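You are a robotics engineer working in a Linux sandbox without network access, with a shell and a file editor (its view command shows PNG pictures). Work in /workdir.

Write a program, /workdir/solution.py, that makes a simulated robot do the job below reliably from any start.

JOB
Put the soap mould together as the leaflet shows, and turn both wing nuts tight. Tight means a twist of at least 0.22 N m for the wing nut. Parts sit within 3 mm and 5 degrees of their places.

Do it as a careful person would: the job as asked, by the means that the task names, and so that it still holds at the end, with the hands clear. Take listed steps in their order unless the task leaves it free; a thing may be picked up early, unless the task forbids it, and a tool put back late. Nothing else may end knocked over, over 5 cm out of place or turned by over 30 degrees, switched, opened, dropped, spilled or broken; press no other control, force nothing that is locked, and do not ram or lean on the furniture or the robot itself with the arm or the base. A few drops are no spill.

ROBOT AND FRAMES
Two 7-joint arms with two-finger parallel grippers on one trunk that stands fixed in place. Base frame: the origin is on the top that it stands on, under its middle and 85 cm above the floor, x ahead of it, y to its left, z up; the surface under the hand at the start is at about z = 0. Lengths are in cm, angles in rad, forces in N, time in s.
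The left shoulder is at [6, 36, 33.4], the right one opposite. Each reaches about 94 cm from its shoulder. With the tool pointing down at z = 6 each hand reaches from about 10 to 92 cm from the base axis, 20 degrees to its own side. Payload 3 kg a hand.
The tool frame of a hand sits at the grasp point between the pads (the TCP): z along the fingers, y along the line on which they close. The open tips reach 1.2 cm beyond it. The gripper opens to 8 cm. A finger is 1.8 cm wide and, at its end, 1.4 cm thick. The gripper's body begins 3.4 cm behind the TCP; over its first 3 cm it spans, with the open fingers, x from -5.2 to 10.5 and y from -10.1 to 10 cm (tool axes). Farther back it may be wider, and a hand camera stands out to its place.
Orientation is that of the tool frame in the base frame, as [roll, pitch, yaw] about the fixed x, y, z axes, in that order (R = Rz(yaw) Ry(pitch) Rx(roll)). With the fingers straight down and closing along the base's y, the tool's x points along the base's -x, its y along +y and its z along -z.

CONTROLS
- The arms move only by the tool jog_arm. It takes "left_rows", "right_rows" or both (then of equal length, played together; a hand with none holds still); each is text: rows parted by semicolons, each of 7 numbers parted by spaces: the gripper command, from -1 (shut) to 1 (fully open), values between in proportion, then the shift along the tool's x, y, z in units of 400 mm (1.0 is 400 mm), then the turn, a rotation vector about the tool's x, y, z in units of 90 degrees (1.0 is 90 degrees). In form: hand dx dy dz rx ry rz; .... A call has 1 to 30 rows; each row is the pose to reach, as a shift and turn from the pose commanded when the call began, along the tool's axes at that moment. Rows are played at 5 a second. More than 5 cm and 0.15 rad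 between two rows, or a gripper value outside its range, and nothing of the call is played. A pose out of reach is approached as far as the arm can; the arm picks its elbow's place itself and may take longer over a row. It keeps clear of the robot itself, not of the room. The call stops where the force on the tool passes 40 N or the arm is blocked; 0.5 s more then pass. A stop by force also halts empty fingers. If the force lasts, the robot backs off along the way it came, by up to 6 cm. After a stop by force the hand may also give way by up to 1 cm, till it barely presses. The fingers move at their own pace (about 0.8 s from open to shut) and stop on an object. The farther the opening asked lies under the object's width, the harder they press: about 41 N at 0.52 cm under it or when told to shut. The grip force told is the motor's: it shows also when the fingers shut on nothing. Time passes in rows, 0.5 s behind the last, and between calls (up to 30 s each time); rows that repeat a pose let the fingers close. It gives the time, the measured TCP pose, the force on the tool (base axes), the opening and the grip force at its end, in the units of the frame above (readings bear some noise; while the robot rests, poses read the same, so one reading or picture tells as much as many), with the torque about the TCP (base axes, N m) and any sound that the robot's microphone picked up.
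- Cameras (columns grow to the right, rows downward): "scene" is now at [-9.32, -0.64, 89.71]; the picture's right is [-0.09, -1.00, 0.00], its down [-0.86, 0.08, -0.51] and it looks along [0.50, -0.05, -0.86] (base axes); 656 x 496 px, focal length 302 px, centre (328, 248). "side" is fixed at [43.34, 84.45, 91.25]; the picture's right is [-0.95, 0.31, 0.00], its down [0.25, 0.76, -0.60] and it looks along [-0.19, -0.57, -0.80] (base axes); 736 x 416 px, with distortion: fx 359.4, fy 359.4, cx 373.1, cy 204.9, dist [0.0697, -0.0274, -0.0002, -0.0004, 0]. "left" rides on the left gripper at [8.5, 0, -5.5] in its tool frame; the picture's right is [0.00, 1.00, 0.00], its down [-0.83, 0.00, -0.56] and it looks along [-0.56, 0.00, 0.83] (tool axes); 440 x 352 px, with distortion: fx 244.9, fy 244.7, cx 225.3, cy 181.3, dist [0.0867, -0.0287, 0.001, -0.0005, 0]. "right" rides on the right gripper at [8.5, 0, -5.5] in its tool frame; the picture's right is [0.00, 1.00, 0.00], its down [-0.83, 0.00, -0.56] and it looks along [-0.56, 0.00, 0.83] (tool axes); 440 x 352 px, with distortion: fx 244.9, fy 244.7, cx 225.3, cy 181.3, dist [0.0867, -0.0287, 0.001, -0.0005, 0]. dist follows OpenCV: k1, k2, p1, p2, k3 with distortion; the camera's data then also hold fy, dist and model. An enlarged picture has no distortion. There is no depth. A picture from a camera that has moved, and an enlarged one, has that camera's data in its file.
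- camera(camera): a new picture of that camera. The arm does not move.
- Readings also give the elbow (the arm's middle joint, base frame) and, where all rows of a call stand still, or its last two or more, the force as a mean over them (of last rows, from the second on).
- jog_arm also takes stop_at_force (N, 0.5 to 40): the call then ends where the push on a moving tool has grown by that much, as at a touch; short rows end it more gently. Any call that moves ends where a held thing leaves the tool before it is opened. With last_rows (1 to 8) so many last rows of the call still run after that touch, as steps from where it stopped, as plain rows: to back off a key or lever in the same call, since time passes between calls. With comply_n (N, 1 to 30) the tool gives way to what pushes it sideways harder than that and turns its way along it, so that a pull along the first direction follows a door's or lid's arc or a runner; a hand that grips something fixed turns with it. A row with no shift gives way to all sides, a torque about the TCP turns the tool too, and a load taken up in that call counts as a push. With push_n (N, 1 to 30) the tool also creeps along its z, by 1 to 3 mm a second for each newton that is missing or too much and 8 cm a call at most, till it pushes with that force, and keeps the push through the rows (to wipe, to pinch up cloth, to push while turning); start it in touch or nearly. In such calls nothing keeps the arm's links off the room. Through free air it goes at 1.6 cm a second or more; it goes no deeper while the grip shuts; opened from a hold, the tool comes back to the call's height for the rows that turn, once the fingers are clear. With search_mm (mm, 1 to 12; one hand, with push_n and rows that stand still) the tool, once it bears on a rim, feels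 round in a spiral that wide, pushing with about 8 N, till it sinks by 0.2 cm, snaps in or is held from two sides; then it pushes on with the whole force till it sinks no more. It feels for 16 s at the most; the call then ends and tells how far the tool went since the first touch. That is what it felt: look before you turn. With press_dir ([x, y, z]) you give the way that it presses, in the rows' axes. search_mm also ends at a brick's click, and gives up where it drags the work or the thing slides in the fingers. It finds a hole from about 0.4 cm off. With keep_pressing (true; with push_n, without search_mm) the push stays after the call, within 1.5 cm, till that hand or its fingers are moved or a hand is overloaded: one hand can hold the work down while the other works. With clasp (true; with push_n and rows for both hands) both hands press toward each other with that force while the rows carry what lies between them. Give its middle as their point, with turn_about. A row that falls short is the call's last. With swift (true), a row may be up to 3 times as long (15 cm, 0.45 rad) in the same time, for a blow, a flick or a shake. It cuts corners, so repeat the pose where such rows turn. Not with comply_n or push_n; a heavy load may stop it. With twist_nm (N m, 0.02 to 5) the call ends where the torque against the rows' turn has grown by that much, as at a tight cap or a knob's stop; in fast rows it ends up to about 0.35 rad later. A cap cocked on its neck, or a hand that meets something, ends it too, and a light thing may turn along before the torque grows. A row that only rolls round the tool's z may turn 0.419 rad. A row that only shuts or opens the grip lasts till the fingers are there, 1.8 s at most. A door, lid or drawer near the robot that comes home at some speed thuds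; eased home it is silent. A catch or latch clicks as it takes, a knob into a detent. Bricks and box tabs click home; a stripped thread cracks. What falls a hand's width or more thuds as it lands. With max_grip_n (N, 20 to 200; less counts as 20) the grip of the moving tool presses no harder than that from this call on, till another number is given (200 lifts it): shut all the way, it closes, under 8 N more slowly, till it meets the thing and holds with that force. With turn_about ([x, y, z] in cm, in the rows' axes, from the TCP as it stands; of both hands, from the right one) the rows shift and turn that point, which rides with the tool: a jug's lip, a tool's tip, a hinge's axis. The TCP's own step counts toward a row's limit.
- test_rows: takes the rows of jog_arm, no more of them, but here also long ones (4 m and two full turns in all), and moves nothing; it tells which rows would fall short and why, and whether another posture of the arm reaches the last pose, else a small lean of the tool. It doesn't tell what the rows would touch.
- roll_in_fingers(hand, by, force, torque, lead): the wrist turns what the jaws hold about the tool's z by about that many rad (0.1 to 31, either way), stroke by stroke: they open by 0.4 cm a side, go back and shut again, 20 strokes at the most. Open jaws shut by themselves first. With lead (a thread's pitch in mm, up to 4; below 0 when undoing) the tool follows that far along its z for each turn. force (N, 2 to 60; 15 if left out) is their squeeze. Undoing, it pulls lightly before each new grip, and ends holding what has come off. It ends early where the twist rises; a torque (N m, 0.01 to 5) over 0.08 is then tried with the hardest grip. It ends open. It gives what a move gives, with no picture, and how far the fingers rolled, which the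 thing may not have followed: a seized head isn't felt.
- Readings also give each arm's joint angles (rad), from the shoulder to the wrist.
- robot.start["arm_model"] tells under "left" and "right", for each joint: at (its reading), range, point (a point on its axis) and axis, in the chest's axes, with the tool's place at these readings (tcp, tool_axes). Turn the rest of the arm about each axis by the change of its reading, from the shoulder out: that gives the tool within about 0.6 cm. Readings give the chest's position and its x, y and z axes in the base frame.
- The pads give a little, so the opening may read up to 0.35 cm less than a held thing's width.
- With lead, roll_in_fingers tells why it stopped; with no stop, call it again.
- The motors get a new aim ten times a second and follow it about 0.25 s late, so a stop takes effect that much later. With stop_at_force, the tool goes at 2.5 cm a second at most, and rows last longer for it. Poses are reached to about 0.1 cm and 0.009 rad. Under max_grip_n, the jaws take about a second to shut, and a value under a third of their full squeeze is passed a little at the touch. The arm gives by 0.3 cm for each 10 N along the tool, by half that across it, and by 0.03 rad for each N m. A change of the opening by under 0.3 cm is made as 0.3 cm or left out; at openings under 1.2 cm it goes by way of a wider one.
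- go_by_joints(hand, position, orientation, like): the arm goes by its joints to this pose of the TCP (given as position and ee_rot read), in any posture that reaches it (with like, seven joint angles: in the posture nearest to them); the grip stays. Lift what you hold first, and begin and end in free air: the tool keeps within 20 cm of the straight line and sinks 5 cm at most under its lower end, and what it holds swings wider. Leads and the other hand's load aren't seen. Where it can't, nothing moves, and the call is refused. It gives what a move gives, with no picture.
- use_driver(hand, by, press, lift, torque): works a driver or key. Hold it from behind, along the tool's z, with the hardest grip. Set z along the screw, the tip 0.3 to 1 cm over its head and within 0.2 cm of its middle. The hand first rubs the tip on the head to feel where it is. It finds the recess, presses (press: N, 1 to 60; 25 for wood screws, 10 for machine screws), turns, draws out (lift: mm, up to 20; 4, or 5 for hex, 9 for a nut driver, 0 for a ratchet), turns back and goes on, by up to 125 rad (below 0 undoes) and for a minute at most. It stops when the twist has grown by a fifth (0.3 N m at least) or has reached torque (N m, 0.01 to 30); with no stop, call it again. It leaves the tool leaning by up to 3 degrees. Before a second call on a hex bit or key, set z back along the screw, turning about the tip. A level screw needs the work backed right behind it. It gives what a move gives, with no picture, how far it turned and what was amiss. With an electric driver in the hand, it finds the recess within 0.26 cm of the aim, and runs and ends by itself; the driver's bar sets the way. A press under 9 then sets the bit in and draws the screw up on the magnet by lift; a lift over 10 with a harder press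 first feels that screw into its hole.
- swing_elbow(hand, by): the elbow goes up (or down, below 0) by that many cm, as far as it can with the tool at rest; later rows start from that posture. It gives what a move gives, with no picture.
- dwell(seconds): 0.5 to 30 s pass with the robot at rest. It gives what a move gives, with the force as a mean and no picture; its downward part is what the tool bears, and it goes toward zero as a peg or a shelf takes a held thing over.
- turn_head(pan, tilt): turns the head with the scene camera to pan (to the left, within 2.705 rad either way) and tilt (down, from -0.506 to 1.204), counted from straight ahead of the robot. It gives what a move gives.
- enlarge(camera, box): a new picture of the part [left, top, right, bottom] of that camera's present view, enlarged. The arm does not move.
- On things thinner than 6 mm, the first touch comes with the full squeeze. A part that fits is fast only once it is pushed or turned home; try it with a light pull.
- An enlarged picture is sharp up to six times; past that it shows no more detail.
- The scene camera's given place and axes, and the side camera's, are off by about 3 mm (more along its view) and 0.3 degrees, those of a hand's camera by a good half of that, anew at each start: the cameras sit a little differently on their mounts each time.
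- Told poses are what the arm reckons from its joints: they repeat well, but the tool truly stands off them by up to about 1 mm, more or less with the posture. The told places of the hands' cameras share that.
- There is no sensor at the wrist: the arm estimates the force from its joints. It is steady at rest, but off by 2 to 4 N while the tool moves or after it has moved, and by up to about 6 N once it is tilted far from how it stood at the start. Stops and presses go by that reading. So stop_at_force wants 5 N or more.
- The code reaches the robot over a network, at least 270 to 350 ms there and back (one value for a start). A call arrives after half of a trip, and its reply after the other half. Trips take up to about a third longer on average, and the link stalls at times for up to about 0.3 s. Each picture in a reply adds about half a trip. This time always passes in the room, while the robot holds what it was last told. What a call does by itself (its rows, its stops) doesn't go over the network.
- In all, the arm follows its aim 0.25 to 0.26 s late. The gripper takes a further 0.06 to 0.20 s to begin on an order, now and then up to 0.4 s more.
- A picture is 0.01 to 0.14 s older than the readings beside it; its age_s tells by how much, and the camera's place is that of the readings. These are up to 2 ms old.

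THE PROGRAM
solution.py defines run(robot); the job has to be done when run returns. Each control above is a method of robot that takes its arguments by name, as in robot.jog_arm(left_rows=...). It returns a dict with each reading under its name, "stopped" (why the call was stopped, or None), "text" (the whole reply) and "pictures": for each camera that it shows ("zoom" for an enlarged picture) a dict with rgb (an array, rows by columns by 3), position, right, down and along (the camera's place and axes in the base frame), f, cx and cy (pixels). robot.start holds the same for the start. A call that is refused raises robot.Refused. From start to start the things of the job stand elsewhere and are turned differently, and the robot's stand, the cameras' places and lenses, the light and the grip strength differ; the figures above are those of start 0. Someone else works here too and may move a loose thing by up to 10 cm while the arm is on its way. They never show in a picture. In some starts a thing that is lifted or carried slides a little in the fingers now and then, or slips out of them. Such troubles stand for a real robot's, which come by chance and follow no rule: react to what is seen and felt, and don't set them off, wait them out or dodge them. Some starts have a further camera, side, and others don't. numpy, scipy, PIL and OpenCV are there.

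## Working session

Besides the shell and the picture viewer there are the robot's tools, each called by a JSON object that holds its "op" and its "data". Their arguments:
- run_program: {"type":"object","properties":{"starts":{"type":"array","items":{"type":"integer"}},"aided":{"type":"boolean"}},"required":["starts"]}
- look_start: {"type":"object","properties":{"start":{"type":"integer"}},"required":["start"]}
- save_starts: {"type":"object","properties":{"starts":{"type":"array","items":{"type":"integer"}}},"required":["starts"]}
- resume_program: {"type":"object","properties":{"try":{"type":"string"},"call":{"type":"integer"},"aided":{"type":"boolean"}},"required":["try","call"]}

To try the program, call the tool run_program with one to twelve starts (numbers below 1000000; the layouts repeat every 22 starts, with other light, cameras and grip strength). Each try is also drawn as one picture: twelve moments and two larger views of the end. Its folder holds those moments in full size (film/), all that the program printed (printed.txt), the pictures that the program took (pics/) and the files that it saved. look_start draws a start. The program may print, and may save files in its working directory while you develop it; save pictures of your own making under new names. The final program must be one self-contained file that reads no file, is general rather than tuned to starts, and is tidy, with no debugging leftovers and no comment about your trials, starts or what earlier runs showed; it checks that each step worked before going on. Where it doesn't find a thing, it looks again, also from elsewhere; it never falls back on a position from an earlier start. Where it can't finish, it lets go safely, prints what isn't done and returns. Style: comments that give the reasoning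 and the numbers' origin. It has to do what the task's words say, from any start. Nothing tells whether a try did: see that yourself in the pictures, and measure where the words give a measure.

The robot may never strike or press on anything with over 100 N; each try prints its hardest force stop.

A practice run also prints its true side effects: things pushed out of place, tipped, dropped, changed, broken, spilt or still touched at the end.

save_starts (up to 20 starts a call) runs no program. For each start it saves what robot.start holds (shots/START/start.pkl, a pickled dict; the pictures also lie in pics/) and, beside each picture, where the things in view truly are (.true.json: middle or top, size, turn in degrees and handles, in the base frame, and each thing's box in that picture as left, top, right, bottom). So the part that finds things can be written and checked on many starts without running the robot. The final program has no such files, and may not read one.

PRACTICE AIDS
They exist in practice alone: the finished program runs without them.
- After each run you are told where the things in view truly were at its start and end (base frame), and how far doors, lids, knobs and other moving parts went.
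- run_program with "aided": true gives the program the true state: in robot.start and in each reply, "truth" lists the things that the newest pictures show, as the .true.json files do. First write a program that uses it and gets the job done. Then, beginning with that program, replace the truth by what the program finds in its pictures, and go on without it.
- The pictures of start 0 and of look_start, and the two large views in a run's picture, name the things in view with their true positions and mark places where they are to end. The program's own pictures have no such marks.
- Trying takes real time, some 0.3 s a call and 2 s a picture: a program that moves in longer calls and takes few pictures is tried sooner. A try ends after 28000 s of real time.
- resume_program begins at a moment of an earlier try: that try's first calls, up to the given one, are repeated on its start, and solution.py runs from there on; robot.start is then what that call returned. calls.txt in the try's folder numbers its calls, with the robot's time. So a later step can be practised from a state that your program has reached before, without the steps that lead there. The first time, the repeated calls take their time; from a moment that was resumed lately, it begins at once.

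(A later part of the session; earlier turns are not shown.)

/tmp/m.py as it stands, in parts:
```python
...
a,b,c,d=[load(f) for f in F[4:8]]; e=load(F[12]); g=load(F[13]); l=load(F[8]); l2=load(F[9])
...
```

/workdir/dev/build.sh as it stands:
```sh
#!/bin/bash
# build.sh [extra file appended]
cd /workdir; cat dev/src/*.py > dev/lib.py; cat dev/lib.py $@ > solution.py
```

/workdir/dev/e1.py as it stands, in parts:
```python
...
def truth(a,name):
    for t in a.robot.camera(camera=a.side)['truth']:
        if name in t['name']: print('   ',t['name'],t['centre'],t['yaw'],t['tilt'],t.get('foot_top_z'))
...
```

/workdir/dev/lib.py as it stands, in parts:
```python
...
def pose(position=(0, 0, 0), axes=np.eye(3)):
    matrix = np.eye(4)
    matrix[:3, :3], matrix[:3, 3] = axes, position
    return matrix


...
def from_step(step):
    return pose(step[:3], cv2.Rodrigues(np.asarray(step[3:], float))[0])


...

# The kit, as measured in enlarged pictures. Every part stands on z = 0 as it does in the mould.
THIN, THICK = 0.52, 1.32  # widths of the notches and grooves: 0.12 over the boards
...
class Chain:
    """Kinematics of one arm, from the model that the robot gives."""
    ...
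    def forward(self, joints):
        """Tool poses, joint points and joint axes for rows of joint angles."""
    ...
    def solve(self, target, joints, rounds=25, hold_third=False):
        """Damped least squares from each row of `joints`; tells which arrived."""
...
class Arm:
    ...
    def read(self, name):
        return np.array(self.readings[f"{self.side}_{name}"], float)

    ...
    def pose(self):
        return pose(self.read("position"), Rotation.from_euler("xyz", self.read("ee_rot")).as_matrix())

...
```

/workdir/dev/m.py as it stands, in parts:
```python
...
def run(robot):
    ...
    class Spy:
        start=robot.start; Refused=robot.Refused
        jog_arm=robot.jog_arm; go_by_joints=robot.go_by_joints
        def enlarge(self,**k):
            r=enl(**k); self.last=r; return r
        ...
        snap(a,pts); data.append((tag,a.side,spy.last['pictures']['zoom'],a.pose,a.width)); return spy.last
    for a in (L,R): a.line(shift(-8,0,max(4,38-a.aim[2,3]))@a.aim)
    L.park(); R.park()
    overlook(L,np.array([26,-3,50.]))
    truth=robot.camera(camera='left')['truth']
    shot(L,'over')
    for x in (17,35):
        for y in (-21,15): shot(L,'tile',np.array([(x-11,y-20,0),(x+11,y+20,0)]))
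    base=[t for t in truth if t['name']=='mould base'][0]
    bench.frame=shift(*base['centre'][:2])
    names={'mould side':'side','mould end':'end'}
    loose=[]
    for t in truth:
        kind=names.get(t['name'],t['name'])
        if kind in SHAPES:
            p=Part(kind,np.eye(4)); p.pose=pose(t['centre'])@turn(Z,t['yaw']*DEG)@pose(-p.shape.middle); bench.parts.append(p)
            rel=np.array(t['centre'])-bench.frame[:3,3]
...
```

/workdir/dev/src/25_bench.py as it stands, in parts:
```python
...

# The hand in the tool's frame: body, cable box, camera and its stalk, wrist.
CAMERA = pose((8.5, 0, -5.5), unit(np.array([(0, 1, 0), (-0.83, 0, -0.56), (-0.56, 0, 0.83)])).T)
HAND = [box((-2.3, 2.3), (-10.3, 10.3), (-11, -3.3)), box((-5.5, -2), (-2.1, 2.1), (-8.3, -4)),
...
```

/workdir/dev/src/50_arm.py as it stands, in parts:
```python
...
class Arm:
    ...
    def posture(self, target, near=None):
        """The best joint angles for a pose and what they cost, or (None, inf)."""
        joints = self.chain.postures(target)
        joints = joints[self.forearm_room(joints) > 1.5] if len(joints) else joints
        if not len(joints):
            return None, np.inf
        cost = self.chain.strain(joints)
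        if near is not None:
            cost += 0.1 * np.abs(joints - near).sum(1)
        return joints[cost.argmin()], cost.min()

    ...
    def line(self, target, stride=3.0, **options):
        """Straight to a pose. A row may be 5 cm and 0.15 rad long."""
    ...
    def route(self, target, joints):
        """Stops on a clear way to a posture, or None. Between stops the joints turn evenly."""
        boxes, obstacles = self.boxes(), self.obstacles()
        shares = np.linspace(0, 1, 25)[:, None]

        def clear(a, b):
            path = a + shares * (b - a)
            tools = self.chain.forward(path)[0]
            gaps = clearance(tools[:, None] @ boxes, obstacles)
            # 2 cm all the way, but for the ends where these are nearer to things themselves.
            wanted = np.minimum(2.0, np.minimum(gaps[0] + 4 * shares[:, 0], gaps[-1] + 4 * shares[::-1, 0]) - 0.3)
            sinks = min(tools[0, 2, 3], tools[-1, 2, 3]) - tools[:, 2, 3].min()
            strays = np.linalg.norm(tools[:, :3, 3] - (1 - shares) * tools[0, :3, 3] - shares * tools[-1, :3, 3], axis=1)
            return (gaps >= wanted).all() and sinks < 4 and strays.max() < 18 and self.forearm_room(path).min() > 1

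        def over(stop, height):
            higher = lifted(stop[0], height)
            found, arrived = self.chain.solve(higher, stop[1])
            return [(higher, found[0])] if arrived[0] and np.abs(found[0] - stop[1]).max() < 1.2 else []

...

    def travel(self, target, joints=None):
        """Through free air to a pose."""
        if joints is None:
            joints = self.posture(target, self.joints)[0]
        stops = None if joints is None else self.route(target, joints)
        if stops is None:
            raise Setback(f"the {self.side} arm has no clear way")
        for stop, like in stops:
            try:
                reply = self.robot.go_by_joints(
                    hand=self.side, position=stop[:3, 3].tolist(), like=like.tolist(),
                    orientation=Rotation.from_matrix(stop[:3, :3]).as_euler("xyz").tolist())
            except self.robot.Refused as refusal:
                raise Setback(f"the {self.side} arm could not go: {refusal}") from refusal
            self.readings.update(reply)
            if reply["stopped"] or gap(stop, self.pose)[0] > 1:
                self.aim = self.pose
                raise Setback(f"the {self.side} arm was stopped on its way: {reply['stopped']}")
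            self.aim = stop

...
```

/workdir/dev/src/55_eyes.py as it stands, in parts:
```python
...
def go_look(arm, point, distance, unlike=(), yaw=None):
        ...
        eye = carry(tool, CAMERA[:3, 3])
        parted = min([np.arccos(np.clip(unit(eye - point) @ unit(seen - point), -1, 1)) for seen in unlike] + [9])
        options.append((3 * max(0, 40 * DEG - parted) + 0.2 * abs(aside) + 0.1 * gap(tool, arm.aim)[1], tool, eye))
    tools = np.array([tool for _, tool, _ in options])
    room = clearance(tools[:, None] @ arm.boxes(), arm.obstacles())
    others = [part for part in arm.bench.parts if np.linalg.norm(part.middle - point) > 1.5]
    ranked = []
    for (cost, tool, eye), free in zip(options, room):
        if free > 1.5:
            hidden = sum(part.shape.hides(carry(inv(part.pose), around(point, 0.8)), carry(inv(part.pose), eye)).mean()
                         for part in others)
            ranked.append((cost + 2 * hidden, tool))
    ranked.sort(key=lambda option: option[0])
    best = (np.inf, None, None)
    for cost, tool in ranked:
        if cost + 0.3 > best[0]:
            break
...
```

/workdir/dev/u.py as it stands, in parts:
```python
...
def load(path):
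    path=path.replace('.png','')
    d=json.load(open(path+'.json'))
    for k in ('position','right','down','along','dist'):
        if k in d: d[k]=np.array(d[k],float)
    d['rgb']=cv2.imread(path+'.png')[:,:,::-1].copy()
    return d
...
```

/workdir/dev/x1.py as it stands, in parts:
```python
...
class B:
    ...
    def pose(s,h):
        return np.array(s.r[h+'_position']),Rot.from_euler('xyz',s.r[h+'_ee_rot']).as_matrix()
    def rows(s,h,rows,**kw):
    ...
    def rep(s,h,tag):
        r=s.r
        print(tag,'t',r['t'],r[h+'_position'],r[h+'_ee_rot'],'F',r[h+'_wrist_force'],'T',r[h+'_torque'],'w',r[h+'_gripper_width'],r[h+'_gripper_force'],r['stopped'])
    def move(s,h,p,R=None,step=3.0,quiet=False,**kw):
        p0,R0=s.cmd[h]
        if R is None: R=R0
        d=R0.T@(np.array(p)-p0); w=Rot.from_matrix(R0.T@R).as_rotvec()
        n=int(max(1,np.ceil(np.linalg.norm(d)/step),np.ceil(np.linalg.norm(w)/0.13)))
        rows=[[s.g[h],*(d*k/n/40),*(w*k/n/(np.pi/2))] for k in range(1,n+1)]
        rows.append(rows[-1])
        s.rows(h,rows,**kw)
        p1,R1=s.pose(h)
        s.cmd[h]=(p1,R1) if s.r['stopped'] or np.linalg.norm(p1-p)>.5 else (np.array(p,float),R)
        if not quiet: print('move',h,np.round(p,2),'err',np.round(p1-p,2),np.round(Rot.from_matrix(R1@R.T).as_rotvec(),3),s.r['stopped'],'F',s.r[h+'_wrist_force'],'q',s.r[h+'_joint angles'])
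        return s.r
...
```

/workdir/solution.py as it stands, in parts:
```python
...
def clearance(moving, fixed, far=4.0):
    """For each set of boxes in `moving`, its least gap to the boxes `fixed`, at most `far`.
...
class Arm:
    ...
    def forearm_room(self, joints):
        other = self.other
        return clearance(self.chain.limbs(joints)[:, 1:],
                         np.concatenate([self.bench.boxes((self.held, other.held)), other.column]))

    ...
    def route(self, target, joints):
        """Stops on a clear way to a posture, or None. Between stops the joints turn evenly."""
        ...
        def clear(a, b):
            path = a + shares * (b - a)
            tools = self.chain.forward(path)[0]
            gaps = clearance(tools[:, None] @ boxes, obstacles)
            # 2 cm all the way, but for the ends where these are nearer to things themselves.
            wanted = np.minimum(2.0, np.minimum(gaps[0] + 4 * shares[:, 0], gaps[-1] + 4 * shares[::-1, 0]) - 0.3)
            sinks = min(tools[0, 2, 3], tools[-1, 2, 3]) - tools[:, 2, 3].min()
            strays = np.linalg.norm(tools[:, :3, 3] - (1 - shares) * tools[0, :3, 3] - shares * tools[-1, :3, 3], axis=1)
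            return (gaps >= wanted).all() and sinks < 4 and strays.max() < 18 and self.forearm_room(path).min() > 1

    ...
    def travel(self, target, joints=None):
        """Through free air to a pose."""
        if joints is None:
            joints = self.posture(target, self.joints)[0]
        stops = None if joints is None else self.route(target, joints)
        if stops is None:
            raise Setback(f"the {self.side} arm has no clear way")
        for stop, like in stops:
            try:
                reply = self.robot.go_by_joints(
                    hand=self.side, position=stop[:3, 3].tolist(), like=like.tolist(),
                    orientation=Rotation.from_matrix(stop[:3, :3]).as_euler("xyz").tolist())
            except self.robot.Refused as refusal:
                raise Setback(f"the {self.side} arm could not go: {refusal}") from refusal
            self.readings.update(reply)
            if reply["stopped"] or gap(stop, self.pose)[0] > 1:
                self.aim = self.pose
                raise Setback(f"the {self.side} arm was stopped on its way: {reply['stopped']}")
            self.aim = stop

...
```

{"op": "run_program", "data": {"starts": [0,7], "aided": true}}

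```text
start 0: the program crashed; ended at 0 s after 0 calls; force stops 0; side effects: none; picture: runs/017_start0/film.png
truly, at the start (base frame, cm): mould side middle [28.3, 28.8, 3.7], turned 0.0 degrees; mould side middle [28.3, 21.0, 3.7], turned 0.0 degrees; long divider middle [28.3, 24.9, 3.7], turned 0.0 degrees; mould end middle [30.3, -13.7, 3.4], turned 0.0 degrees; mould end middle [30.3, -17.0, 3.4], turned 0.0 degrees; cross divider middle [30.3, -19.9, 3.4], turned 0.0 degrees; cross divider middle [30.3, -22.6, 3.4], turned 0.0 degrees; cross divider middle [30.3, -25.3, 3.4], turned 0.0 degrees; clamp block middle [18.1, 13.1, 3.6], turned -90.0 degrees; clamp block middle [18.1, 5.1, 3.6], turned -90.0 degrees; wing nut middle [15.4, -6.0, 1.7], turned 129.0 degrees; wing nut middle [17.0, -14.3, 1.7], turned -103.0 degrees; sprayer pump handle middle [58.0, 7.0, 24.1], slid to 0.0 (shut 0.0, open 9.0); shutter crank middle [65.1, -23.0, 38.4], turned to 0.0 degrees (shut 0.0, open 360.0); stain spray trigger middle [45.3, 20.3, 18.3], turned to -0.0 degrees (shut 0.0, open 18.0); battery charger plug middle [70.7, -19.0, 14.0], turned -90.0 degrees
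truly, at the end (base frame, cm): mould side middle [28.3, 28.8, 3.7], turned 0.0 degrees; mould side middle [28.3, 21.0, 3.7], turned 0.0 degrees; long divider middle [28.3, 24.9, 3.7], turned 0.0 degrees; mould end middle [30.3, -13.7, 3.4], turned 0.0 degrees; mould end middle [30.3, -17.0, 3.4], turned 0.0 degrees; cross divider middle [30.3, -19.9, 3.4], turned 0.0 degrees; cross divider middle [30.3, -22.6, 3.4], turned 0.0 degrees; cross divider middle [30.3, -25.3, 3.4], turned 0.0 degrees; clamp block middle [18.1, 13.1, 3.6], turned -90.0 degrees; clamp block middle [18.1, 5.1, 3.6], turned -90.0 degrees; wing nut middle [15.4, -6.0, 1.7], turned 129.0 degrees; wing nut middle [17.0, -14.3, 1.7], turned -103.0 degrees; sprayer pump handle middle [58.0, 7.0, 24.1], slid to 0.0 (shut 0.0, open 9.0); shutter crank middle [65.1, -23.0, 38.4], turned to 0.0 degrees (shut 0.0, open 360.0); stain spray trigger middle [45.3, 20.3, 18.3], turned to -0.0 degrees (shut 0.0, open 18.0); battery charger plug middle [70.7, -19.0, 14.0], turned -90.0 degrees
truly, parts that move: sprayer pump handle slides from 0 (shut) to 90 (open) mm: 0 at the start, 0 to 0 on the way, 0 at the end; shutter crank turns from 0 (shut) to 360 (open) degrees: 0 at the start, 0 to 0 on the way, 0 at the end; stain spray trigger turns from 0 (shut) to 18 (open) degrees: -0 at the start, -0 to -0 on the way, -0 at the end
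Traceback (most recent call last):
  File "solution.py", line 703, in run
    for a in (L,R): a.line(shift(-8,0,max(4,38-a.aim[2,3]))@a.aim)
                    ~~~~~~^^^^^^^^^^^^^^^^^^^^^^^^^^^^^^^^^^^^^^^^
  File "solution.py", line 554, in line
    stopped = self.play(poses[first:first + 30], **options)
  File "solution.py", line 531, in play
    reply = self.robot.jog_arm(**{f"{self.side}_rows": rows}, **options)
TypeError: Robot.__getattr__.<locals>.call() takes 0 positional arguments but 1 was given

start 7: the program crashed; ended at 0 s after 0 calls; force stops 0; side effects: none; picture: runs/017_start7/film.png
truly, at the start (base frame, cm): mould side middle [33.3, 23.8, 3.7], turned 0.0 degrees; mould side middle [33.3, 16.0, 3.7], turned 0.0 degrees; long divider middle [33.3, 19.9, 3.7], turned 0.0 degrees; mould end middle [35.3, -18.7, 3.4], turned 0.0 degrees; mould end middle [24.5, -29.7, 3.1], turned 94.0 degrees; cross divider middle [35.3, -24.9, 3.4], turned 0.0 degrees; cross divider middle [35.3, -27.6, 3.4], turned 0.0 degrees; cross divider middle [35.3, -30.3, 3.4], turned 0.0 degrees; clamp block middle [23.1, 8.2, 3.6], turned -90.0 degrees; clamp block middle [16.5, -24.8, 1.3], turned 100.0 degrees; wing nut middle [23.1, -8.0, 2.0], turned -90.0 degrees; wing nut middle [24.2, -17.2, 1.7], turned -136.0 degrees; sprayer pump handle middle [63.0, 2.0, 24.1], slid to 0.0 (shut 0.0, open 9.0); sprayer trigger button middle [63.0, -3.8, 21.0], slid to -0.0 (shut 0.0, open 0.4); sprayer vent button middle [66.4, 2.0, 19.0], slid to -0.0 (shut 0.0, open 0.4); stain spray trigger middle [50.3, 15.3, 18.3], turned to -0.0 degrees (shut 0.0, open 18.0)
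truly, at the end (base frame, cm): mould side middle [33.3, 23.8, 3.7], turned 0.0 degrees; mould side middle [33.3, 16.0, 3.7], turned 0.0 degrees; long divider middle [33.3, 19.9, 3.7], turned 0.0 degrees; mould end middle [35.3, -18.7, 3.4], turned 0.0 degrees; mould end middle [24.5, -29.7, 3.1], turned 94.0 degrees; cross divider middle [35.3, -24.9, 3.4], turned 0.0 degrees; cross divider middle [35.3, -27.6, 3.4], turned 0.0 degrees; cross divider middle [35.3, -30.3, 3.4], turned 0.0 degrees; clamp block middle [23.1, 8.2, 3.6], turned -90.0 degrees; clamp block middle [16.5, -24.8, 1.3], turned 100.0 degrees; wing nut middle [23.1, -8.0, 2.0], turned -90.0 degrees; wing nut middle [24.2, -17.2, 1.7], turned -136.0 degrees; sprayer pump handle middle [63.0, 2.0, 24.1], slid to 0.0 (shut 0.0, open 9.0); sprayer trigger button middle [63.0, -3.8, 21.0], slid to -0.0 (shut 0.0, open 0.4); sprayer vent button middle [66.4, 2.0, 19.0], slid to -0.0 (shut 0.0, open 0.4); stain spray trigger middle [50.3, 15.3, 18.3], turned to -0.0 degrees (shut 0.0, open 18.0)
truly, parts that move: sprayer pump handle slides from 0 (shut) to 90 (open) mm: 0 at the start, 0 to 0 on the way, 0 at the end; sprayer trigger button slides from 0 (shut) to 4 (open) mm: -0 at the start, -0 to -0 on the way, -0 at the end; sprayer vent button slides from 0 (shut) to 4 (open) mm: -0 at the start, -0 to -0 on the way, -0 at the end; stain spray trigger turns from 0 (shut) to 18 (open) degrees: -0 at the start, -0 to -0 on the way, -0 at the end
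Traceback (most recent call last):
  File "solution.py", line 703, in run
    for a in (L,R): a.line(shift(-8,0,max(4,38-a.aim[2,3]))@a.aim)
                    ~~~~~~^^^^^^^^^^^^^^^^^^^^^^^^^^^^^^^^^^^^^^^^
  File "solution.py", line 554, in line
    stopped = self.play(poses[first:first + 30], **options)
  File "solution.py", line 531, in play
    reply = self.robot.jog_arm(**{f"{self.side}_rows": rows}, **options)
TypeError: Robot.__getattr__.<locals>.call() takes 0 positional arguments but 1 was given
```

```bash
cd /workdir && python - <<'EOF'
s=open('dev/m.py').read()
s=s.replace("jog_arm=robot.jog_arm; go_by_joints=robot.go_by_joints","jog_arm=staticmethod(robot.jog_arm); go_by_joints=staticmethod(robot.go_by_joints)")
open('dev/m.py','w').write(s)
EOF
cat > dev/mock0.py <<'EOF'
import sys,pickle,json,glob,runpy,numpy as np,os
sys.path.insert(0,'/workdir/dev')
from lib import *
class Refused(Exception): pass
class Mock:
    Refused=Refused
    def __init__(s,n):
        s.start=pickle.load(open(f'/workdir/shots/{n}/start.pkl','rb')); s.rd={k:v for k,v in s.start.items() if k!='pictures'}
        s.ch={k:Chain(s.start,k) for k in('left','right')}
        tr={}
        for f in glob.glob(f'/workdir/shots/{n}/**/*.true.json',recursive=True):
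            d=json.load(open(f)); d=d if isinstance(d,list) else d.get('things',d)
            for t in d:
                if 'centre' in t: tr[(t['name'],tuple(t['centre']))]=t
        s.truth=list(tr.values())
        cd=max([t['centre'] for t in s.truth if t['name']=='cross divider'],key=lambda c:c[1])
        if not any(t['name']=='mould base' for t in s.truth): s.truth.append(dict(name='mould base',centre=[cd[0]+1.45,cd[1]+23.1,5.3]))
        s.calls=0
    def T(s,k): return pose(s.rd[k+'_position'],Rotation.from_euler('xyz',s.rd[k+'_ee_rot']).as_matrix())
    def put(s,k,T,q):
        s.rd[k+'_position']=T[:3,3].tolist(); s.rd[k+'_ee_rot']=Rotation.from_matrix(T[:3,:3]).as_euler('xyz').tolist(); s.rd[k+'_joint angles']=list(q); s.calls+=1
    def jog_arm(s,left_rows=None,right_rows=None,**o):
        for k,r in(('left',left_rows),('right',right_rows)):
            if r:
                T0=s.T(k); q=np.array(s.rd[k+'_joint angles'])
                for row in r.split(';'):
                    v=np.array(row.split(),float); T=T0@from_step(v[1:]*np.repeat([40,np.pi/2],3)); q=s.ch[k].solve(T,q)[0][0]
                s.put(k,T,q); s.rd[k+'_gripper_width']=(v[0]+1)*4
        return dict(s.rd,stopped=None)
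    def go_by_joints(s,hand,position,orientation,like):
        print('go',hand,np.round(position,1),np.round(like,2))
        s.put(hand,pose(position,Rotation.from_euler('xyz',orientation).as_matrix()),like); return dict(s.rd,stopped=None)
    def camera(s,camera): return dict(truth=s.truth)
    def enlarge(s,camera,box):
        print('  zoom',box); return dict(pictures=dict(zoom=s.start['pictures'][camera]))
if __name__=='__main__':
    os.chdir('/tmp')
    for n in sys.argv[1:]: runpy.run_path('/workdir/solution.py')['run'](Mock(int(n)))
EOF
dev/build.sh dev/m.py; python dev/mock0.py 7
```

```text
go left [32. 62. 42.] [-0.79 -0.61  0.    2.43  0.    1.32 -0.79]
go right [ 32. -62.  42.] [-0.79 -0.61  0.    2.43  0.    1.32 -0.79]
go left [30.  -3.  40.7] [ 0.82 -0.08  0.    1.97  0.43  1.67  0.78]
  zoom [0, 0, 440, 352]
  zoom [39, 59, 235, 216]
  zoom [216, 59, 411, 216]
  zoom [39, 147, 235, 304]
  zoom [216, 147, 411, 304]
12 [('end', array([ 24.5, -29.7,   3.1])), ('clamp block', array([ 16.5, -24.8,   1.3])), ('wing nut', array([23.1, -8. ,  2. ])), ('wing nut', array([ 24.2, -17.2,   1.7]))]
go left [ 26.  -19.6  20.3] [1.16 0.34 0.   1.94 0.32 1.   0.96]
  zoom [14, 57, 240, 237]
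go left [ 32.6 -22.7  20. ] [ 1.15  0.43  0.    1.83 -0.    0.88 -2.52]
  zoom [241, 72, 424, 219]
go left [ 22.7 -19.6  12.3] [ 0.86  0.53  0.4   1.92 -0.01  0.96  0.71]
  zoom [56, 93, 204, 212]
the left arm has no clear way
go left [25.7 -9.5 12.1] [0.72 0.33 0.4  2.23 0.05 0.85 0.55]
  zoom [170, 109, 284, 200]
go left [ 28.7 -11.8  11.4] [ 1.13  0.31  0.    2.3   0.    0.53 -0.97]
  zoom [72, 107, 184, 196]
go left [ 24.3 -17.1  12.2] [ 0.83  0.4   0.4   2.18 -0.26  0.62 -0.67]
  zoom [176, 111, 280, 194]
go left [ 24.1 -17.1  12.2] [ 0.84  0.4   0.4   2.18 -0.26  0.62  0.9 ]
  zoom [176, 111, 280, 194]
go left [ 33.4 -11.8  19.3] [ 0.65  0.21  0.4   2.2  -0.12  0.74  1.14]
  zoom [171, 25, 440, 240]
go left [36.8 -3.  21.4] [ 0.57  0.14  0.4   2.19 -0.25  1.08 -0.45]
  zoom [66, 7, 385, 262]
go left [36.8 -0.6 21.4] [-0.03 -0.14  0.9   2.57  0.63  0.51  1.92]
  zoom [66, 7, 385, 262]
go left [34.9 19.9 20.8] [ 0.06 -0.33  0.4   2.71  0.29  1.03  0.24]
  zoom [77, 21, 374, 259]
go left [35.7 10.6 19. ] [ 0.33 -0.24  0.4   2.74  0.16  0.63  1.12]
  zoom [144, 27, 440, 263]
go left [ 31.9 -23.8  20.5] [ 1.16  0.45  0.    1.79 -0.    0.91  1.16]
  zoom [77, 14, 373, 251]
go left [ 42.1 -17.   19. ] [ 0.97  0.44  0.    1.85 -0.    0.86 -0.07]
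  zoom [0, 27, 296, 263]Traceback (most recent call last):
  File "/workdir/dev/mock0.py", line 38, in <module>
    for n in sys.argv[1:]: runpy.run_path('/workdir/solution.py')['run'](Mock(int(n)))
                           ~~~~~~~~~~~~~~~~~~~~~~~~~~~~~~~~~~~~~~~~~~~~~^^^^^^^^^^^^^^
  File "/workdir/solution.py", line 740, in run
    a.park()
    ~~~~~~^^
  File "/workdir/solution.py", line 622, in park
    self.travel(spot)
    ~~~~~~~~~~~^^^^^^
  File "/workdir/solution.py", line 603, in travel
    raise Setback(f"the {self.side} arm has no clear way")
<run_path>.Setback: the left arm has no clear way
```

```bash
cd /workdir && cat > /tmp/dbg.py <<'EOF'
import sys; sys.path.insert(0,'/workdir/dev')
src=open('/workdir/solution.py').read()
src=src.replace("            return (gaps >= wanted)","            if DBG: print('   ',a.round(2),b.round(2),(gaps-wanted).min().round(1),(gaps-wanted).argmin(),round(sinks,1),strays.max().round(1),self.forearm_room(path).min().round(1))\n            return (gaps >= wanted)")
src=src.replace("        if stops is None:\n","        if stops is None:\n            global DBG; DBG=True; print(target[:3,3]); self.route(target,joints); DBG=False\n")
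src+="\nDBG=False\n"
open('/tmp/sol.py','w').write(src)
import mock0,runpy
runpy.run_path('/tmp/sol.py')['run'](mock0.Mock(7))
EOF
cd /tmp && python /tmp/dbg.py 2>&1 | grep -v "^go\|zoom" | awk 'NR<12 || (NR>62 && NR<75)' | cut -c1-170
```

```text
12 [('end', array([ 24.5, -29.7,   3.1])), ('clamp block', array([ 16.5, -24.8,   1.3])), ('wing nut', array([23.1, -8. ,  2. ])), ('wing nut', array([ 24.2, -17.2,   1.7
[ 24.11057169 -22.02518906  12.30601841]
    [ 0.86  0.53  0.4   1.92 -0.01  0.96  0.71] [ 0.83  0.46  0.4   2.2  -0.24  0.25 -3.32] -0.5 21 0.9 1.3 4.0
    [ 0.86  0.53  0.4   1.92 -0.01  0.96  0.71] [ 0.74  0.33  0.51  2.21 -0.15  0.37 -3.38] -0.0 21 0.0 0.8 3.3
    [ 0.86  0.53  0.4   1.92 -0.01  0.96  0.71] [0.84 0.43 0.43 1.9  0.03 1.07 0.71] -0.3 20 0.0 0.1 3.4
    [ 0.86  0.53  0.4   1.92 -0.01  0.96  0.71] [ 0.82  0.41  0.43  2.06 -0.09  0.68 -1.32] 0.0 9 0.0 0.2 3.6
    [ 0.82  0.41  0.43  2.06 -0.09  0.68 -1.32] [ 0.83  0.46  0.4   2.2  -0.24  0.25 -3.32] -0.0 23 0.0 0.5 3.6
    [ 0.86  0.53  0.4   1.92 -0.01  0.96  0.71] [0.84 0.43 0.43 1.9  0.03 1.07 0.71] -0.3 20 0.0 0.1 3.4
    [ 0.86  0.53  0.4   1.92 -0.01  0.96  0.71] [ 0.62  0.18  0.65  2.17 -0.02  0.55 -3.45] -1.1 18 0.0 0.8 1.8
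    [ 0.86  0.53  0.4   1.92 -0.01  0.96  0.71] [0.81 0.32 0.46 1.83 0.06 1.24 0.71] -0.7 17 0.0 0.5 2.7
    [ 0.86  0.53  0.4   1.92 -0.01  0.96  0.71] [ 0.78  0.36  0.48  2.05 -0.04  0.74 -1.35] -0.2 9 0.0 0.2 3.1
    [ 0.97  0.44  0.    1.85 -0.    0.86 -0.07] [ 0.97  0.28 -0.    1.7  -0.    1.16 -0.07] 2.0 0 0.0 0.5 4.0
    [ 0.97  0.28 -0.    1.7  -0.    1.16 -0.07] [-0.79 -0.55  0.    2.02  0.    1.67 -0.79] -3.7 9 0.0 22.7 4.0
    [ 0.97  0.44  0.    1.85 -0.    0.86 -0.07] [ 0.97  0.36 -0.    1.8  -0.    0.98 -0.07] 2.0 0 0.0 0.1 4.0
    [ 0.97  0.36 -0.    1.8  -0.    0.98 -0.07] [ 0.09 -0.09  0.    1.81  0.    1.43 -0.43] -2.6 17 0.0 7.3 4.0
    [ 0.97  0.44  0.    1.85 -0.    0.86 -0.07] [ 0.97  0.28 -0.    1.7  -0.    1.16 -0.07] 2.0 0 0.0 0.5 4.0
    [ 0.97  0.28 -0.    1.7  -0.    1.16 -0.07] [ 0.09 -0.16  0.    1.88  0.    1.42 -0.43] -2.8 16 0.0 6.7 4.0
    [ 0.97  0.44  0.    1.85 -0.    0.86 -0.07] [ 0.97  0.36 -0.    1.8  -0.    0.98 -0.07] 2.0 0 0.0 0.1 4.0
    [ 0.97  0.36 -0.    1.8  -0.    0.98 -0.07] [-0.79 -0.38  0.    1.54  0.    1.98 -0.79] -7.0 10 0.0 26.0 3.1
    [ 0.97  0.44  0.    1.85 -0.    0.86 -0.07] [ 0.97  0.26  0.    1.42 -0.    1.46 -0.07] 2.0 0 0.0 1.8 4.0
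    [ 0.97  0.26  0.    1.42 -0.    1.46 -0.07] [-0.79 -0.6   0.    2.27  0.    1.48 -0.79] -2.5 9 0.0 21.5 4.0
    [ 0.97  0.44  0.    1.85 -0.    0.86 -0.07] [ 0.09  0.04  0.    1.57  0.    1.52 -0.43] -2.2 18 0.0 8.3 1.3
    [ 0.97  0.44  0.    1.85 -0.    0.86 -0.07] [ 0.97  0.26  0.    1.42 -0.    1.46 -0.07] 2.0 0 0.0 1.8 4.0
```

```bash
cd /workdir && python - <<'EOF'
s=open('dev/src/50_arm.py').read()
a=s.index("        def over(stop, height):"); b=s.index("    def travel(")
s=s[:a]+'''        def stop_at(position, like):
            """The tool turned as it is in a posture, but at another place."""
            moved = pose(position, self.chain.forward(like)[0][0, :3, :3])
            found, arrived = self.chain.solve(moved, like)
            return [(moved, found[0])] if arrived[0] and np.abs(found[0] - like).max() < 1.2 else []

        # Joints swing the hand in an arc; more stops hold it nearer to the straight line.
        for leave, arrive, legs in sorted(itertools.product((0, 5, 12, 24), (0, 5, 12, 24), (1, 2, 3)),
                                          key=lambda way: way[0] + way[1] + 8 * way[2]):
            stops = [(self.pose, self.joints)] + (stop_at(self.pose[:3, 3] + leave * Z, self.joints) if leave else [])
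            ending = (stop_at(target[:3, 3] + arrive * Z, joints) if arrive else []) + [(target, joints)]
            (a, from_joints), (b, to_joints) = stops[-1], ending[0]
            for share in np.arange(1, legs) / legs:
                stops += stop_at(a[:3, 3] + share * (b - a)[:3, 3], from_joints + share * (to_joints - from_joints))
            stops += ending
            if all(clear(one[1], other[1]) for one, other in zip(stops, stops[1:])):
                return stops[1:]
        return None

'''+s[b:]
s=s.replace("cost += 0.1 * np.abs(joints - near).sum(1)","cost += 0.15 * np.abs(joints - near).sum(1)")
open('dev/src/50_arm.py','w').write(s)
EOF
dev/build.sh dev/m.py; time python dev/mock0.py 0 1 2 3 4 5 6 7 8 9 10 11 12 13 14 15 16 17 18 19 20 21 2>&1 | grep -v "^go\|zoom" | cut -c1-200
```

```text
12 [('wing nut', array([15.4, -6. ,  1.7])), ('wing nut', array([ 17. , -14.3,   1.7]))]
real 2.5136988162994385
12 [('end', array([ 25. , -30.9,   3.1])), ('clamp block', array([23.6, -9.2,  3.6])), ('wing nut', array([ 42.8, -17.9,   1.7])), ('wing nut', array([ 24.8, -16.6,   1.7]))]
real 2.240962028503418
12 [('clamp block', array([ 23.8, -21.3,   3.6])), ('wing nut', array([24.7, -3.9,  1.7])), ('wing nut', array([ 20.8, -14.3,   1.7]))]
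the right arm has no clear way
real 2.635812282562256
12 [('clamp block', array([ 16. , -10. ,   2.5])), ('clamp block', array([24.6, -4.7,  3.6])), ('wing nut', array([ 22.6, -25.7,   1.7])), ('wing nut', array([ 21.5, -14.7,   1.7]))]
the left arm has no clear way
the right camera cannot get there
real 3.1275689601898193
12 [('clamp block', array([ 18.4, -24.6,   3.6])), ('wing nut', array([ 16.2, -15.3,   1.7])), ('wing nut', array([17.6, -7.1,  1.7]))]
real 2.366774082183838
12 [('wing nut', array([ 19. , -25.4,   0.8])), ('wing nut', array([ 23.9, -10. ,   1.7]))]
real 2.1561713218688965
12 [('clamp block', array([ 16.2, -14.3,   1.3])), ('wing nut', array([ 18.9, -10.4,   0.8])), ('wing nut', array([24.9,  0.6,  1.7]))]
the right arm has no clear way
real 2.748885154724121
12 [('end', array([ 24.5, -29.7,   3.1])), ('clamp block', array([ 16.5, -24.8,   1.3])), ('wing nut', array([23.1, -8. ,  2. ])), ('wing nut', array([ 24.2, -17.2,   1.7]))]
real 2.612323522567749
12 [('clamp block', array([ 20.7, -16.9,   3.6])), ('wing nut', array([23.1, -3. ,  2. ])), ('wing nut', array([ 22. , -25. ,   1.7]))]
the left arm has no clear way
the right camera cannot get there
real 2.670259952545166
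12 [('end', array([ 29.6, -18.6,   3.3])), ('wing nut', array([ 19.3, -14.3,   1. ])), ('wing nut', array([ 21.5, -29.5,   1.7]))]
real 2.177081823348999
12 [('clamp block', array([ 19.8, -24.4,   3.6])), ('wing nut', array([23.1, -8. ,  2. ])), ('wing nut', array([ 20.4, -15.2,   1.7]))]
the left arm has no clear way
real 2.5447680950164795
12 [('wing nut', array([ 23.5, -11.1,   1.7])), ('wing nut', array([ 21.9, -17.2,   1.7]))]
the left arm has no clear way
the right camera cannot get there
real 2.401477098464966
12 [('end', array([ 19.5, -24.5,   3.1])), ('wing nut', array([ 20.9, -12.6,   1.7])), ('wing nut', array([ 15.2, -13.4,   1.7]))]
real 2.291759490966797
12 [('end', array([ 18.8, -26.8,   3. ])), ('wing nut', array([ 22.1, -19.9,   1.7])), ('wing nut', array([ 25. , -33.7,   1.7]))]
the left arm has no clear way
the left arm has no clear way
real 3.0303874015808105
12 [('wing nut', array([ 18.7, -18.7,   0.8])), ('wing nut', array([ 24.1, -22.8,   1.7]))]
real 2.031482458114624
12 [('clamp block', array([20.4, -8.9,  3.6])), ('wing nut', array([ 18.3, -24.1,   1.7])), ('wing nut', array([ 14.3, -19. ,   0.8]))]
the left arm has no clear way
the left arm has no clear way
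real 2.8417468070983887
12 [('wing nut', array([14.5, -7.6,  1. ])), ('wing nut', array([ 18.9, -27. ,   1.7]))]
the left arm has no clear way
real 2.4731013774871826
12 [('wing nut', array([19.1, -7.7,  0.8])), ('wing nut', array([ 19.2, -21.5,   1. ]))]
the left arm has no clear way
real 2.5264971256256104
12 [('end', array([ 17.2, -19.5,   0.6])), ('clamp block', array([ 24.8, -19.1,   3.6])), ('wing nut', array([23.1, -3. ,  2. ])), ('wing nut', array([ 23.1, -10.2,   2. ]))]
the right camera cannot get there
real 2.520282506942749
12 [('wing nut', array([ 19.9, -26.4,   1.7])), ('wing nut', array([ 20.9, -17.9,   1.7]))]
real 2.2486634254455566
12 [('end', array([ 19.5, -18.9,   3.1])), ('wing nut', array([ 14. , -16.4,   1. ])), ('wing nut', array([18.1, -5.2,  2. ]))]
the left arm has no clear way
the left arm has no clear way
the right arm has no clear way
the right arm has no clear way
Traceback (most recent call last):
  File "/workdir/dev/mock0.py", line 38, in <module>
    for n in sys.argv[1:]: runpy.run_path('/workdir/solution.py')['run'](Mock(int(n)))
                           ~~~~~~~~~~~~~~~~~~~~~~~~~~~~~~~~~~~~~~~~~~~~~^^^^^^^^^^^^^^
  File "/workdir/solution.py", line 742, in run
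    a.park()
    ~~~~~~^^
  File "/workdir/solution.py", line 624, in park
    self.travel(spot)
    ~~~~~~~~~~~^^^^^^
  File "/workdir/solution.py", line 605, in travel
    raise Setback(f"the {self.side} arm has no clear way")
<run_path>.Setback: the right arm has no clear way
real	1m0.435s
user	1m2.026s
sys	0m1.382s
```

```bash
cd /workdir && python - <<'EOF'
s=open('dev/src/50_arm.py').read()
s=s.replace('''            # 2 cm all the way, but for the ends where these are nearer to things themselves.
            wanted = np.minimum(2.0, np.minimum(gaps[0] + 4 * shares[:, 0], gaps[-1] + 4 * shares[::-1, 0]) - 0.3)
''','''            # 1.5 cm all the way, unless it begins or ends nearer to something.
            wanted = min(1.5, gaps[0] - 0.3, gaps[-1] - 0.3)
''').replace("(gaps >= wanted).all() and","gaps.min() > max(wanted, least) and")
s=s.replace('''        shares = np.linspace(0, 1, 25)[:, None]
''','''        shares = np.linspace(0, 1, 25)[:, None]
        # 1.5 cm of room all the way, unless the way begins or ends nearer to something.
        least = min(1.5, clearance(np.array([self.pose, target])[:, None] @ boxes, obstacles).min() - 0.3)
''')
s=s.replace('''            # 1.5 cm all the way, unless it begins or ends nearer to something.
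            wanted = min(1.5, gaps[0] - 0.3, gaps[-1] - 0.3)
''','').replace("max(wanted, least)","least")
open('dev/src/50_arm.py','w').write(s)
s=open('dev/src/55_eyes.py').read()
s=s.replace("if free > 1.5:","if free > 2:")
open('dev/src/55_eyes.py','w').write(s)
EOF
cat > /tmp/dbg.py <<'EOF'
import sys; sys.path.insert(0,'/workdir/dev')
src=open('/workdir/solution.py').read()
src=src.replace("            return gaps.min() > least","            if DBG: DBG.append((a.round(2),b.round(2),(gaps-least).min().round(1),gaps.argmin(),np.argmin([clearance((tools[gaps.argmin()]@boxes)[None],o[None])[0] for o in obstacles]),round(sinks,1),strays.max().round(1),self.forearm_room(path).min().round(1)))\n            return gaps.min() > least")
src=src.replace("        if stops is None:\n","        if stops is None:\n            global DBG; DBG=[0]; print(self.side,self.pose[:3,3].round(1),target[:3,3].round(1)); self.route(target,joints); [print('   ',*d) for d in DBG[1:2]+DBG[-3:]]; DBG=False\n")
src+="\nDBG=False\n"
open('/tmp/sol.py','w').write(src)
import mock0,runpy
for n in sys.argv[1:]:
  try: runpy.run_path('/tmp/sol.py')['run'](mock0.Mock(int(n)))
  except Exception as e: print('EXC',e)
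EOF
dev/build.sh dev/m.py; cd /tmp && python /tmp/dbg.py 2 3 6 8 10 11 13 15 16 17 20 21 2>&1 | grep -v "^go\|zoom\|^12\|^real" | cut -c1-170 | head -60
```

```text
the right camera cannot get there
right [33.3 26.5 20.8] [30.8 34.1 19. ]
    [ 1.19  0.72  0.    1.28 -0.11  1.41 -0.35] [ 0.95  0.81  0.4   1.29 -0.32  1.11  1.39] -0.5 10 44 0.3 1.0 1.5
    [ 1.11  0.71  0.14  1.23 -0.17  1.4   0.21] [ 1.03  0.71  0.29  1.18 -0.22  1.38  0.78] -0.0 1 44 0.0 0.1 2.7
    [ 1.19  0.72  0.    1.28 -0.11  1.41 -0.35] [ 1.07  0.76  0.2   1.28 -0.21  1.28  0.52] -0.7 21 44 0.0 0.2 1.5
    [ 1.19  0.72  0.    1.28 -0.11  1.41 -0.35] [ 1.11  0.74  0.13  1.28 -0.18  1.33  0.23] -0.2 22 44 0.0 0.1 1.5
the right arm has no clear way
the right camera cannot get there
the right camera cannot get there
right [33.3 26.5 20.8] [30.8 34.1 19. ]
    [ 1.19  0.72  0.    1.29 -0.11  1.41 -0.35] [ 0.95  0.81  0.4   1.29 -0.32  1.11  1.39] -0.5 10 44 0.3 1.0 1.5
    [ 1.11  0.71  0.14  1.23 -0.17  1.4   0.21] [ 1.03  0.71  0.29  1.18 -0.22  1.38  0.78] -0.0 1 44 0.0 0.1 2.7
    [ 1.19  0.72  0.    1.29 -0.11  1.41 -0.35] [ 1.07  0.76  0.2   1.28 -0.21  1.28  0.52] -0.6 21 44 0.0 0.2 1.5
    [ 1.19  0.72  0.    1.29 -0.11  1.41 -0.35] [ 1.11  0.74  0.13  1.28 -0.18  1.33  0.23] -0.2 22 44 0.0 0.1 1.5
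the right arm has no clear way
left [ 25.2 -18.8  20.2] [ 29.3 -28.8  19.9]
    [0.82 0.4  0.4  1.88 0.04 1.12 0.66] [ 0.89  0.6   0.4   1.61 -0.27  0.98 -0.71] -0.5 16 44 0.0 0.2 4.0
    [0.82 0.4  0.4  1.88 0.04 1.12 0.66] [0.77 0.25 0.46 1.47 0.08 1.68 0.71] 1.5 12 44 0.0 1.6 3.4
    [0.77 0.25 0.46 1.47 0.08 1.68 0.71] [ 0.82  0.33  0.47  1.37 -0.02  1.63  0.22] 0.8 24 45 0.0 0.0 3.4
    [ 0.82  0.33  0.47  1.37 -0.02  1.63  0.22] [ 0.86  0.41  0.47  1.27 -0.12  1.58 -0.27] -0.5 24 45 0.0 0.0 3.6
the left arm has no clear way
the left camera cannot get there
the left camera cannot get there
right [25.9 39.2 19. ] [32.8 -4.6 19. ]
    [ 1.09  0.96  0.4   1.01 -0.35  1.23 -2.22] [ 0.86 -0.15  0.    2.67 -0.    0.63 -2.28] -0.3 15 16 0.0 5.9 2.1
    [ 1.09  0.96  0.4   1.01 -0.35  1.23 -2.22] [ 0.99  0.41  0.27  1.79 -0.23  0.98 -2.21] -2.6 22 44 0.0 1.7 2.1
    [ 1.09  0.96  0.4   1.01 -0.35  1.23 -2.22] [ 0.98  0.14  0.22  1.96 -0.16  1.08 -2.2 ] -1.4 7 44 0.0 2.9 1.6
    [ 1.09  0.96  0.4   1.01 -0.35  1.23 -2.22] [ 1.    0.37  0.28  1.74 -0.22  1.07 -2.19] -1.7 10 44 0.0 1.7 1.8
the right arm has no clear way
right [25.9 39.2 19. ] [32.8 -4.6 19. ]
    [ 1.09  0.96  0.4   1.01 -0.35  1.23 -2.22] [ 0.86 -0.15  0.    2.67 -0.    0.63 -2.28] -0.3 15 16 0.0 5.9 2.1
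    [ 1.09  0.96  0.4   1.01 -0.35  1.23 -2.22] [ 0.99  0.41  0.27  1.79 -0.23  0.98 -2.21] -2.6 22 44 0.0 1.7 2.1
    [ 1.09  0.96  0.4   1.01 -0.35  1.23 -2.22] [ 0.98  0.14  0.22  1.96 -0.16  1.08 -2.2 ] -1.4 7 44 0.0 2.9 1.6
    [ 1.09  0.96  0.4   1.01 -0.35  1.23 -2.22] [ 1.    0.37  0.28  1.74 -0.22  1.07 -2.19] -1.7 10 44 0.0 1.7 1.8
the right arm has no clear way
right [25.9 39.2 19. ] [ 32. -62.  42.]
    [ 1.09  0.96  0.4   1.01 -0.35  1.23 -2.22] [-0.79 -0.61  0.    2.43 -0.    1.32 -0.79] -14.5 12 20 0.0 36.8 -5.2
    [ 1.09  0.96  0.4   1.01 -0.35  1.23 -2.22] [ 0.62 -0.19  0.48  2.32 -0.01  1.05 -1.41] -1.8 11 45 0.0 6.4 2.1
    [ 1.09  0.96  0.4   1.01 -0.35  1.23 -2.22] [ 0.35 -0.73  0.4   2.43  0.15  1.46 -1.22] -2.9 5 45 0.0 12.4 2.1
    [ 1.09  0.96  0.4   1.01 -0.35  1.23 -2.22] [ 0.6  -0.24  0.48  2.26  0.03  1.15 -1.41] -2.7 10 45 0.0 6.7 2.0
EXC the right arm has no clear way
```

```bash
cd /workdir && python - <<'EOF'
s=open('dev/src/50_arm.py').read()
a=s.index("        # Joints swing the hand in an arc"); b=s.index("    def travel(")
s=s[:a]+'''        def ways_out(end, like):
            """Places from which an end is reached without turning: above it, or toward the open middle."""
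            inward = OPEN_AIR - end[:3, 3]
            moves = [5 * Z, 12 * Z, 24 * Z, 0.3 * inward, 0.6 * inward, inward]
            return [(0, [])] + [(np.linalg.norm(move), [stop]) for move in moves
                                for stop in stop_at(end[:3, 3] + move, like) if clear(like, stop[1])]

        if clear(self.joints, joints):
            return [(target, joints)]
        # Joints swing the hand in an arc; more legs hold it nearer to the straight line.
        ways = itertools.product(ways_out(self.pose, self.joints), ways_out(target, joints), (1, 2, 3))
        for (_, leave), (_, arrive), legs in sorted(ways, key=lambda way: way[0][0] + way[1][0] + 8 * way[2]):
            first, last = (leave or [(self.pose, self.joints)])[0], (arrive or [(target, joints)])[0]
            middle = [stop for share in np.arange(1, legs) / legs for stop in stop_at(
                (first[0] + share * (last[0] - first[0]))[:3, 3], first[1] + share * (last[1] - first[1]))]
            if all(clear(a[1], b[1]) for a, b in zip([first] + middle, middle + [last])):
                return leave + middle + arrive + [(target, joints)]
        return None

'''+s[b:]
open('dev/src/50_arm.py','w').write(s)
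s=open('dev/src/25_bench.py').read()
s=s.replace('''
# The hand in the tool's frame''','''OPEN_AIR = np.array([30.0, 0, 30])  # between the arms and over the board: room to turn the hand

# The hand in the tool's frame''')
open('dev/src/25_bench.py','w').write(s)
EOF
dev/build.sh dev/m.py; cd /tmp && python /tmp/dbg.py 2 3 6 8 10 11 13 15 16 17 20 21 2>&1 | grep -v "^go\|zoom\|^12\|^real" | cut -c1-170 | head -60
```

```text
the right camera cannot get there
right [33.3 26.5 20.8] [30.8 34.1 19. ]
    [ 1.19  0.72  0.    1.28 -0.11  1.41 -0.35] [ 0.95  0.81  0.4   1.29 -0.32  1.11  1.39] -0.5 10 44 0.3 1.0 1.5
    [ 1.1  -0.16 -0.05  2.3  -0.16  1.26 -0.45] [ 1.06  0.13  0.1   2.06 -0.22  1.15  0.18] 2.5 0 0 0.0 0.5 2.3
    [ 1.06  0.13  0.1   2.06 -0.22  1.15  0.18] [ 0.99  0.44  0.25  1.74 -0.27  1.09  0.78] 0.0 24 44 0.0 0.3 2.2
    [ 0.99  0.44  0.25  1.74 -0.27  1.09  0.78] [ 0.95  0.81  0.4   1.29 -0.32  1.11  1.39] -0.8 5 44 0.0 0.6 2.8
the right arm has no clear way
the right camera cannot get there
the right camera cannot get there
right [33.3 26.5 20.8] [30.8 34.1 19. ]
    [ 1.19  0.72  0.    1.29 -0.11  1.41 -0.35] [ 0.95  0.81  0.4   1.29 -0.32  1.11  1.39] -0.5 10 44 0.3 1.0 1.5
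    [ 1.1  -0.16 -0.05  2.3  -0.16  1.26 -0.45] [ 1.06  0.13  0.1   2.06 -0.22  1.15  0.18] 2.5 0 0 0.0 0.5 2.3
    [ 1.06  0.13  0.1   2.06 -0.22  1.15  0.18] [ 0.99  0.44  0.25  1.74 -0.27  1.09  0.78] 0.1 24 44 0.0 0.3 2.2
    [ 0.99  0.44  0.25  1.74 -0.27  1.09  0.78] [ 0.95  0.81  0.4   1.29 -0.32  1.11  1.39] -0.7 5 44 0.0 0.6 2.8
the right arm has no clear way
the left camera cannot get there
the left camera cannot get there
right [25.9 39.2 19. ] [32.8 -4.6 19. ]
    [ 1.09  0.96  0.4   1.01 -0.35  1.23 -2.22] [ 0.86 -0.15  0.    2.67 -0.    0.63 -2.28] -0.3 15 16 0.0 5.9 2.1
    [ 1.1   0.92  0.41  0.95 -0.33  1.33 -2.23] [ 0.98  0.11  0.22  1.92 -0.15  1.14 -2.21] -3.4 17 45 0.0 2.9 1.4
    [ 1.09  0.96  0.4   1.01 -0.35  1.23 -2.22] [ 1.    0.37  0.28  1.74 -0.22  1.07 -2.19] -1.7 10 44 0.0 1.7 1.8
    [ 1.1   0.92  0.41  0.95 -0.33  1.33 -2.23] [ 0.99  0.34  0.29  1.7  -0.21  1.14 -2.21] -1.7 21 45 0.0 1.8 1.6
the right arm has no clear way
right [25.9 39.2 19. ] [32.8 -4.6 19. ]
    [ 1.09  0.96  0.4   1.01 -0.35  1.23 -2.22] [ 0.86 -0.15  0.    2.67 -0.    0.63 -2.28] -0.3 15 16 0.0 5.9 2.1
    [ 1.1   0.92  0.41  0.95 -0.33  1.33 -2.23] [ 0.98  0.11  0.22  1.92 -0.15  1.14 -2.21] -3.4 17 45 0.0 2.9 1.4
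    [ 1.09  0.96  0.4   1.01 -0.35  1.23 -2.22] [ 1.    0.37  0.28  1.74 -0.22  1.07 -2.19] -1.7 10 44 0.0 1.7 1.8
    [ 1.1   0.92  0.41  0.95 -0.33  1.33 -2.23] [ 0.99  0.34  0.29  1.7  -0.21  1.14 -2.21] -1.7 21 45 0.0 1.8 1.6
the right arm has no clear way
right [25.9 39.2 19. ] [ 32. -62.  42.]
    [ 1.09  0.96  0.4   1.01 -0.35  1.23 -2.22] [-0.79 -0.61  0.    2.43 -0.    1.32 -0.79] -14.5 12 20 0.0 36.8 -5.2
    [ 1.1   0.92  0.41  0.95 -0.33  1.33 -2.23] [ 0.42 -0.17  0.64  2.33  0.2   0.96 -1.11] -3.6 7 45 0.0 7.0 1.7
    [ 1.09  0.96  0.4   1.01 -0.35  1.23 -2.22] [ 0.66  0.22  0.54  2.08 -0.04  0.86 -1.4 ] -0.5 9 44 0.0 3.4 2.1
    [ 1.1   0.92  0.41  0.95 -0.33  1.33 -2.23] [ 0.65  0.17  0.54  2.04 -0.01  0.94 -1.43] -1.6 13 45 0.0 3.6 1.7
EXC the right arm has no clear way
```

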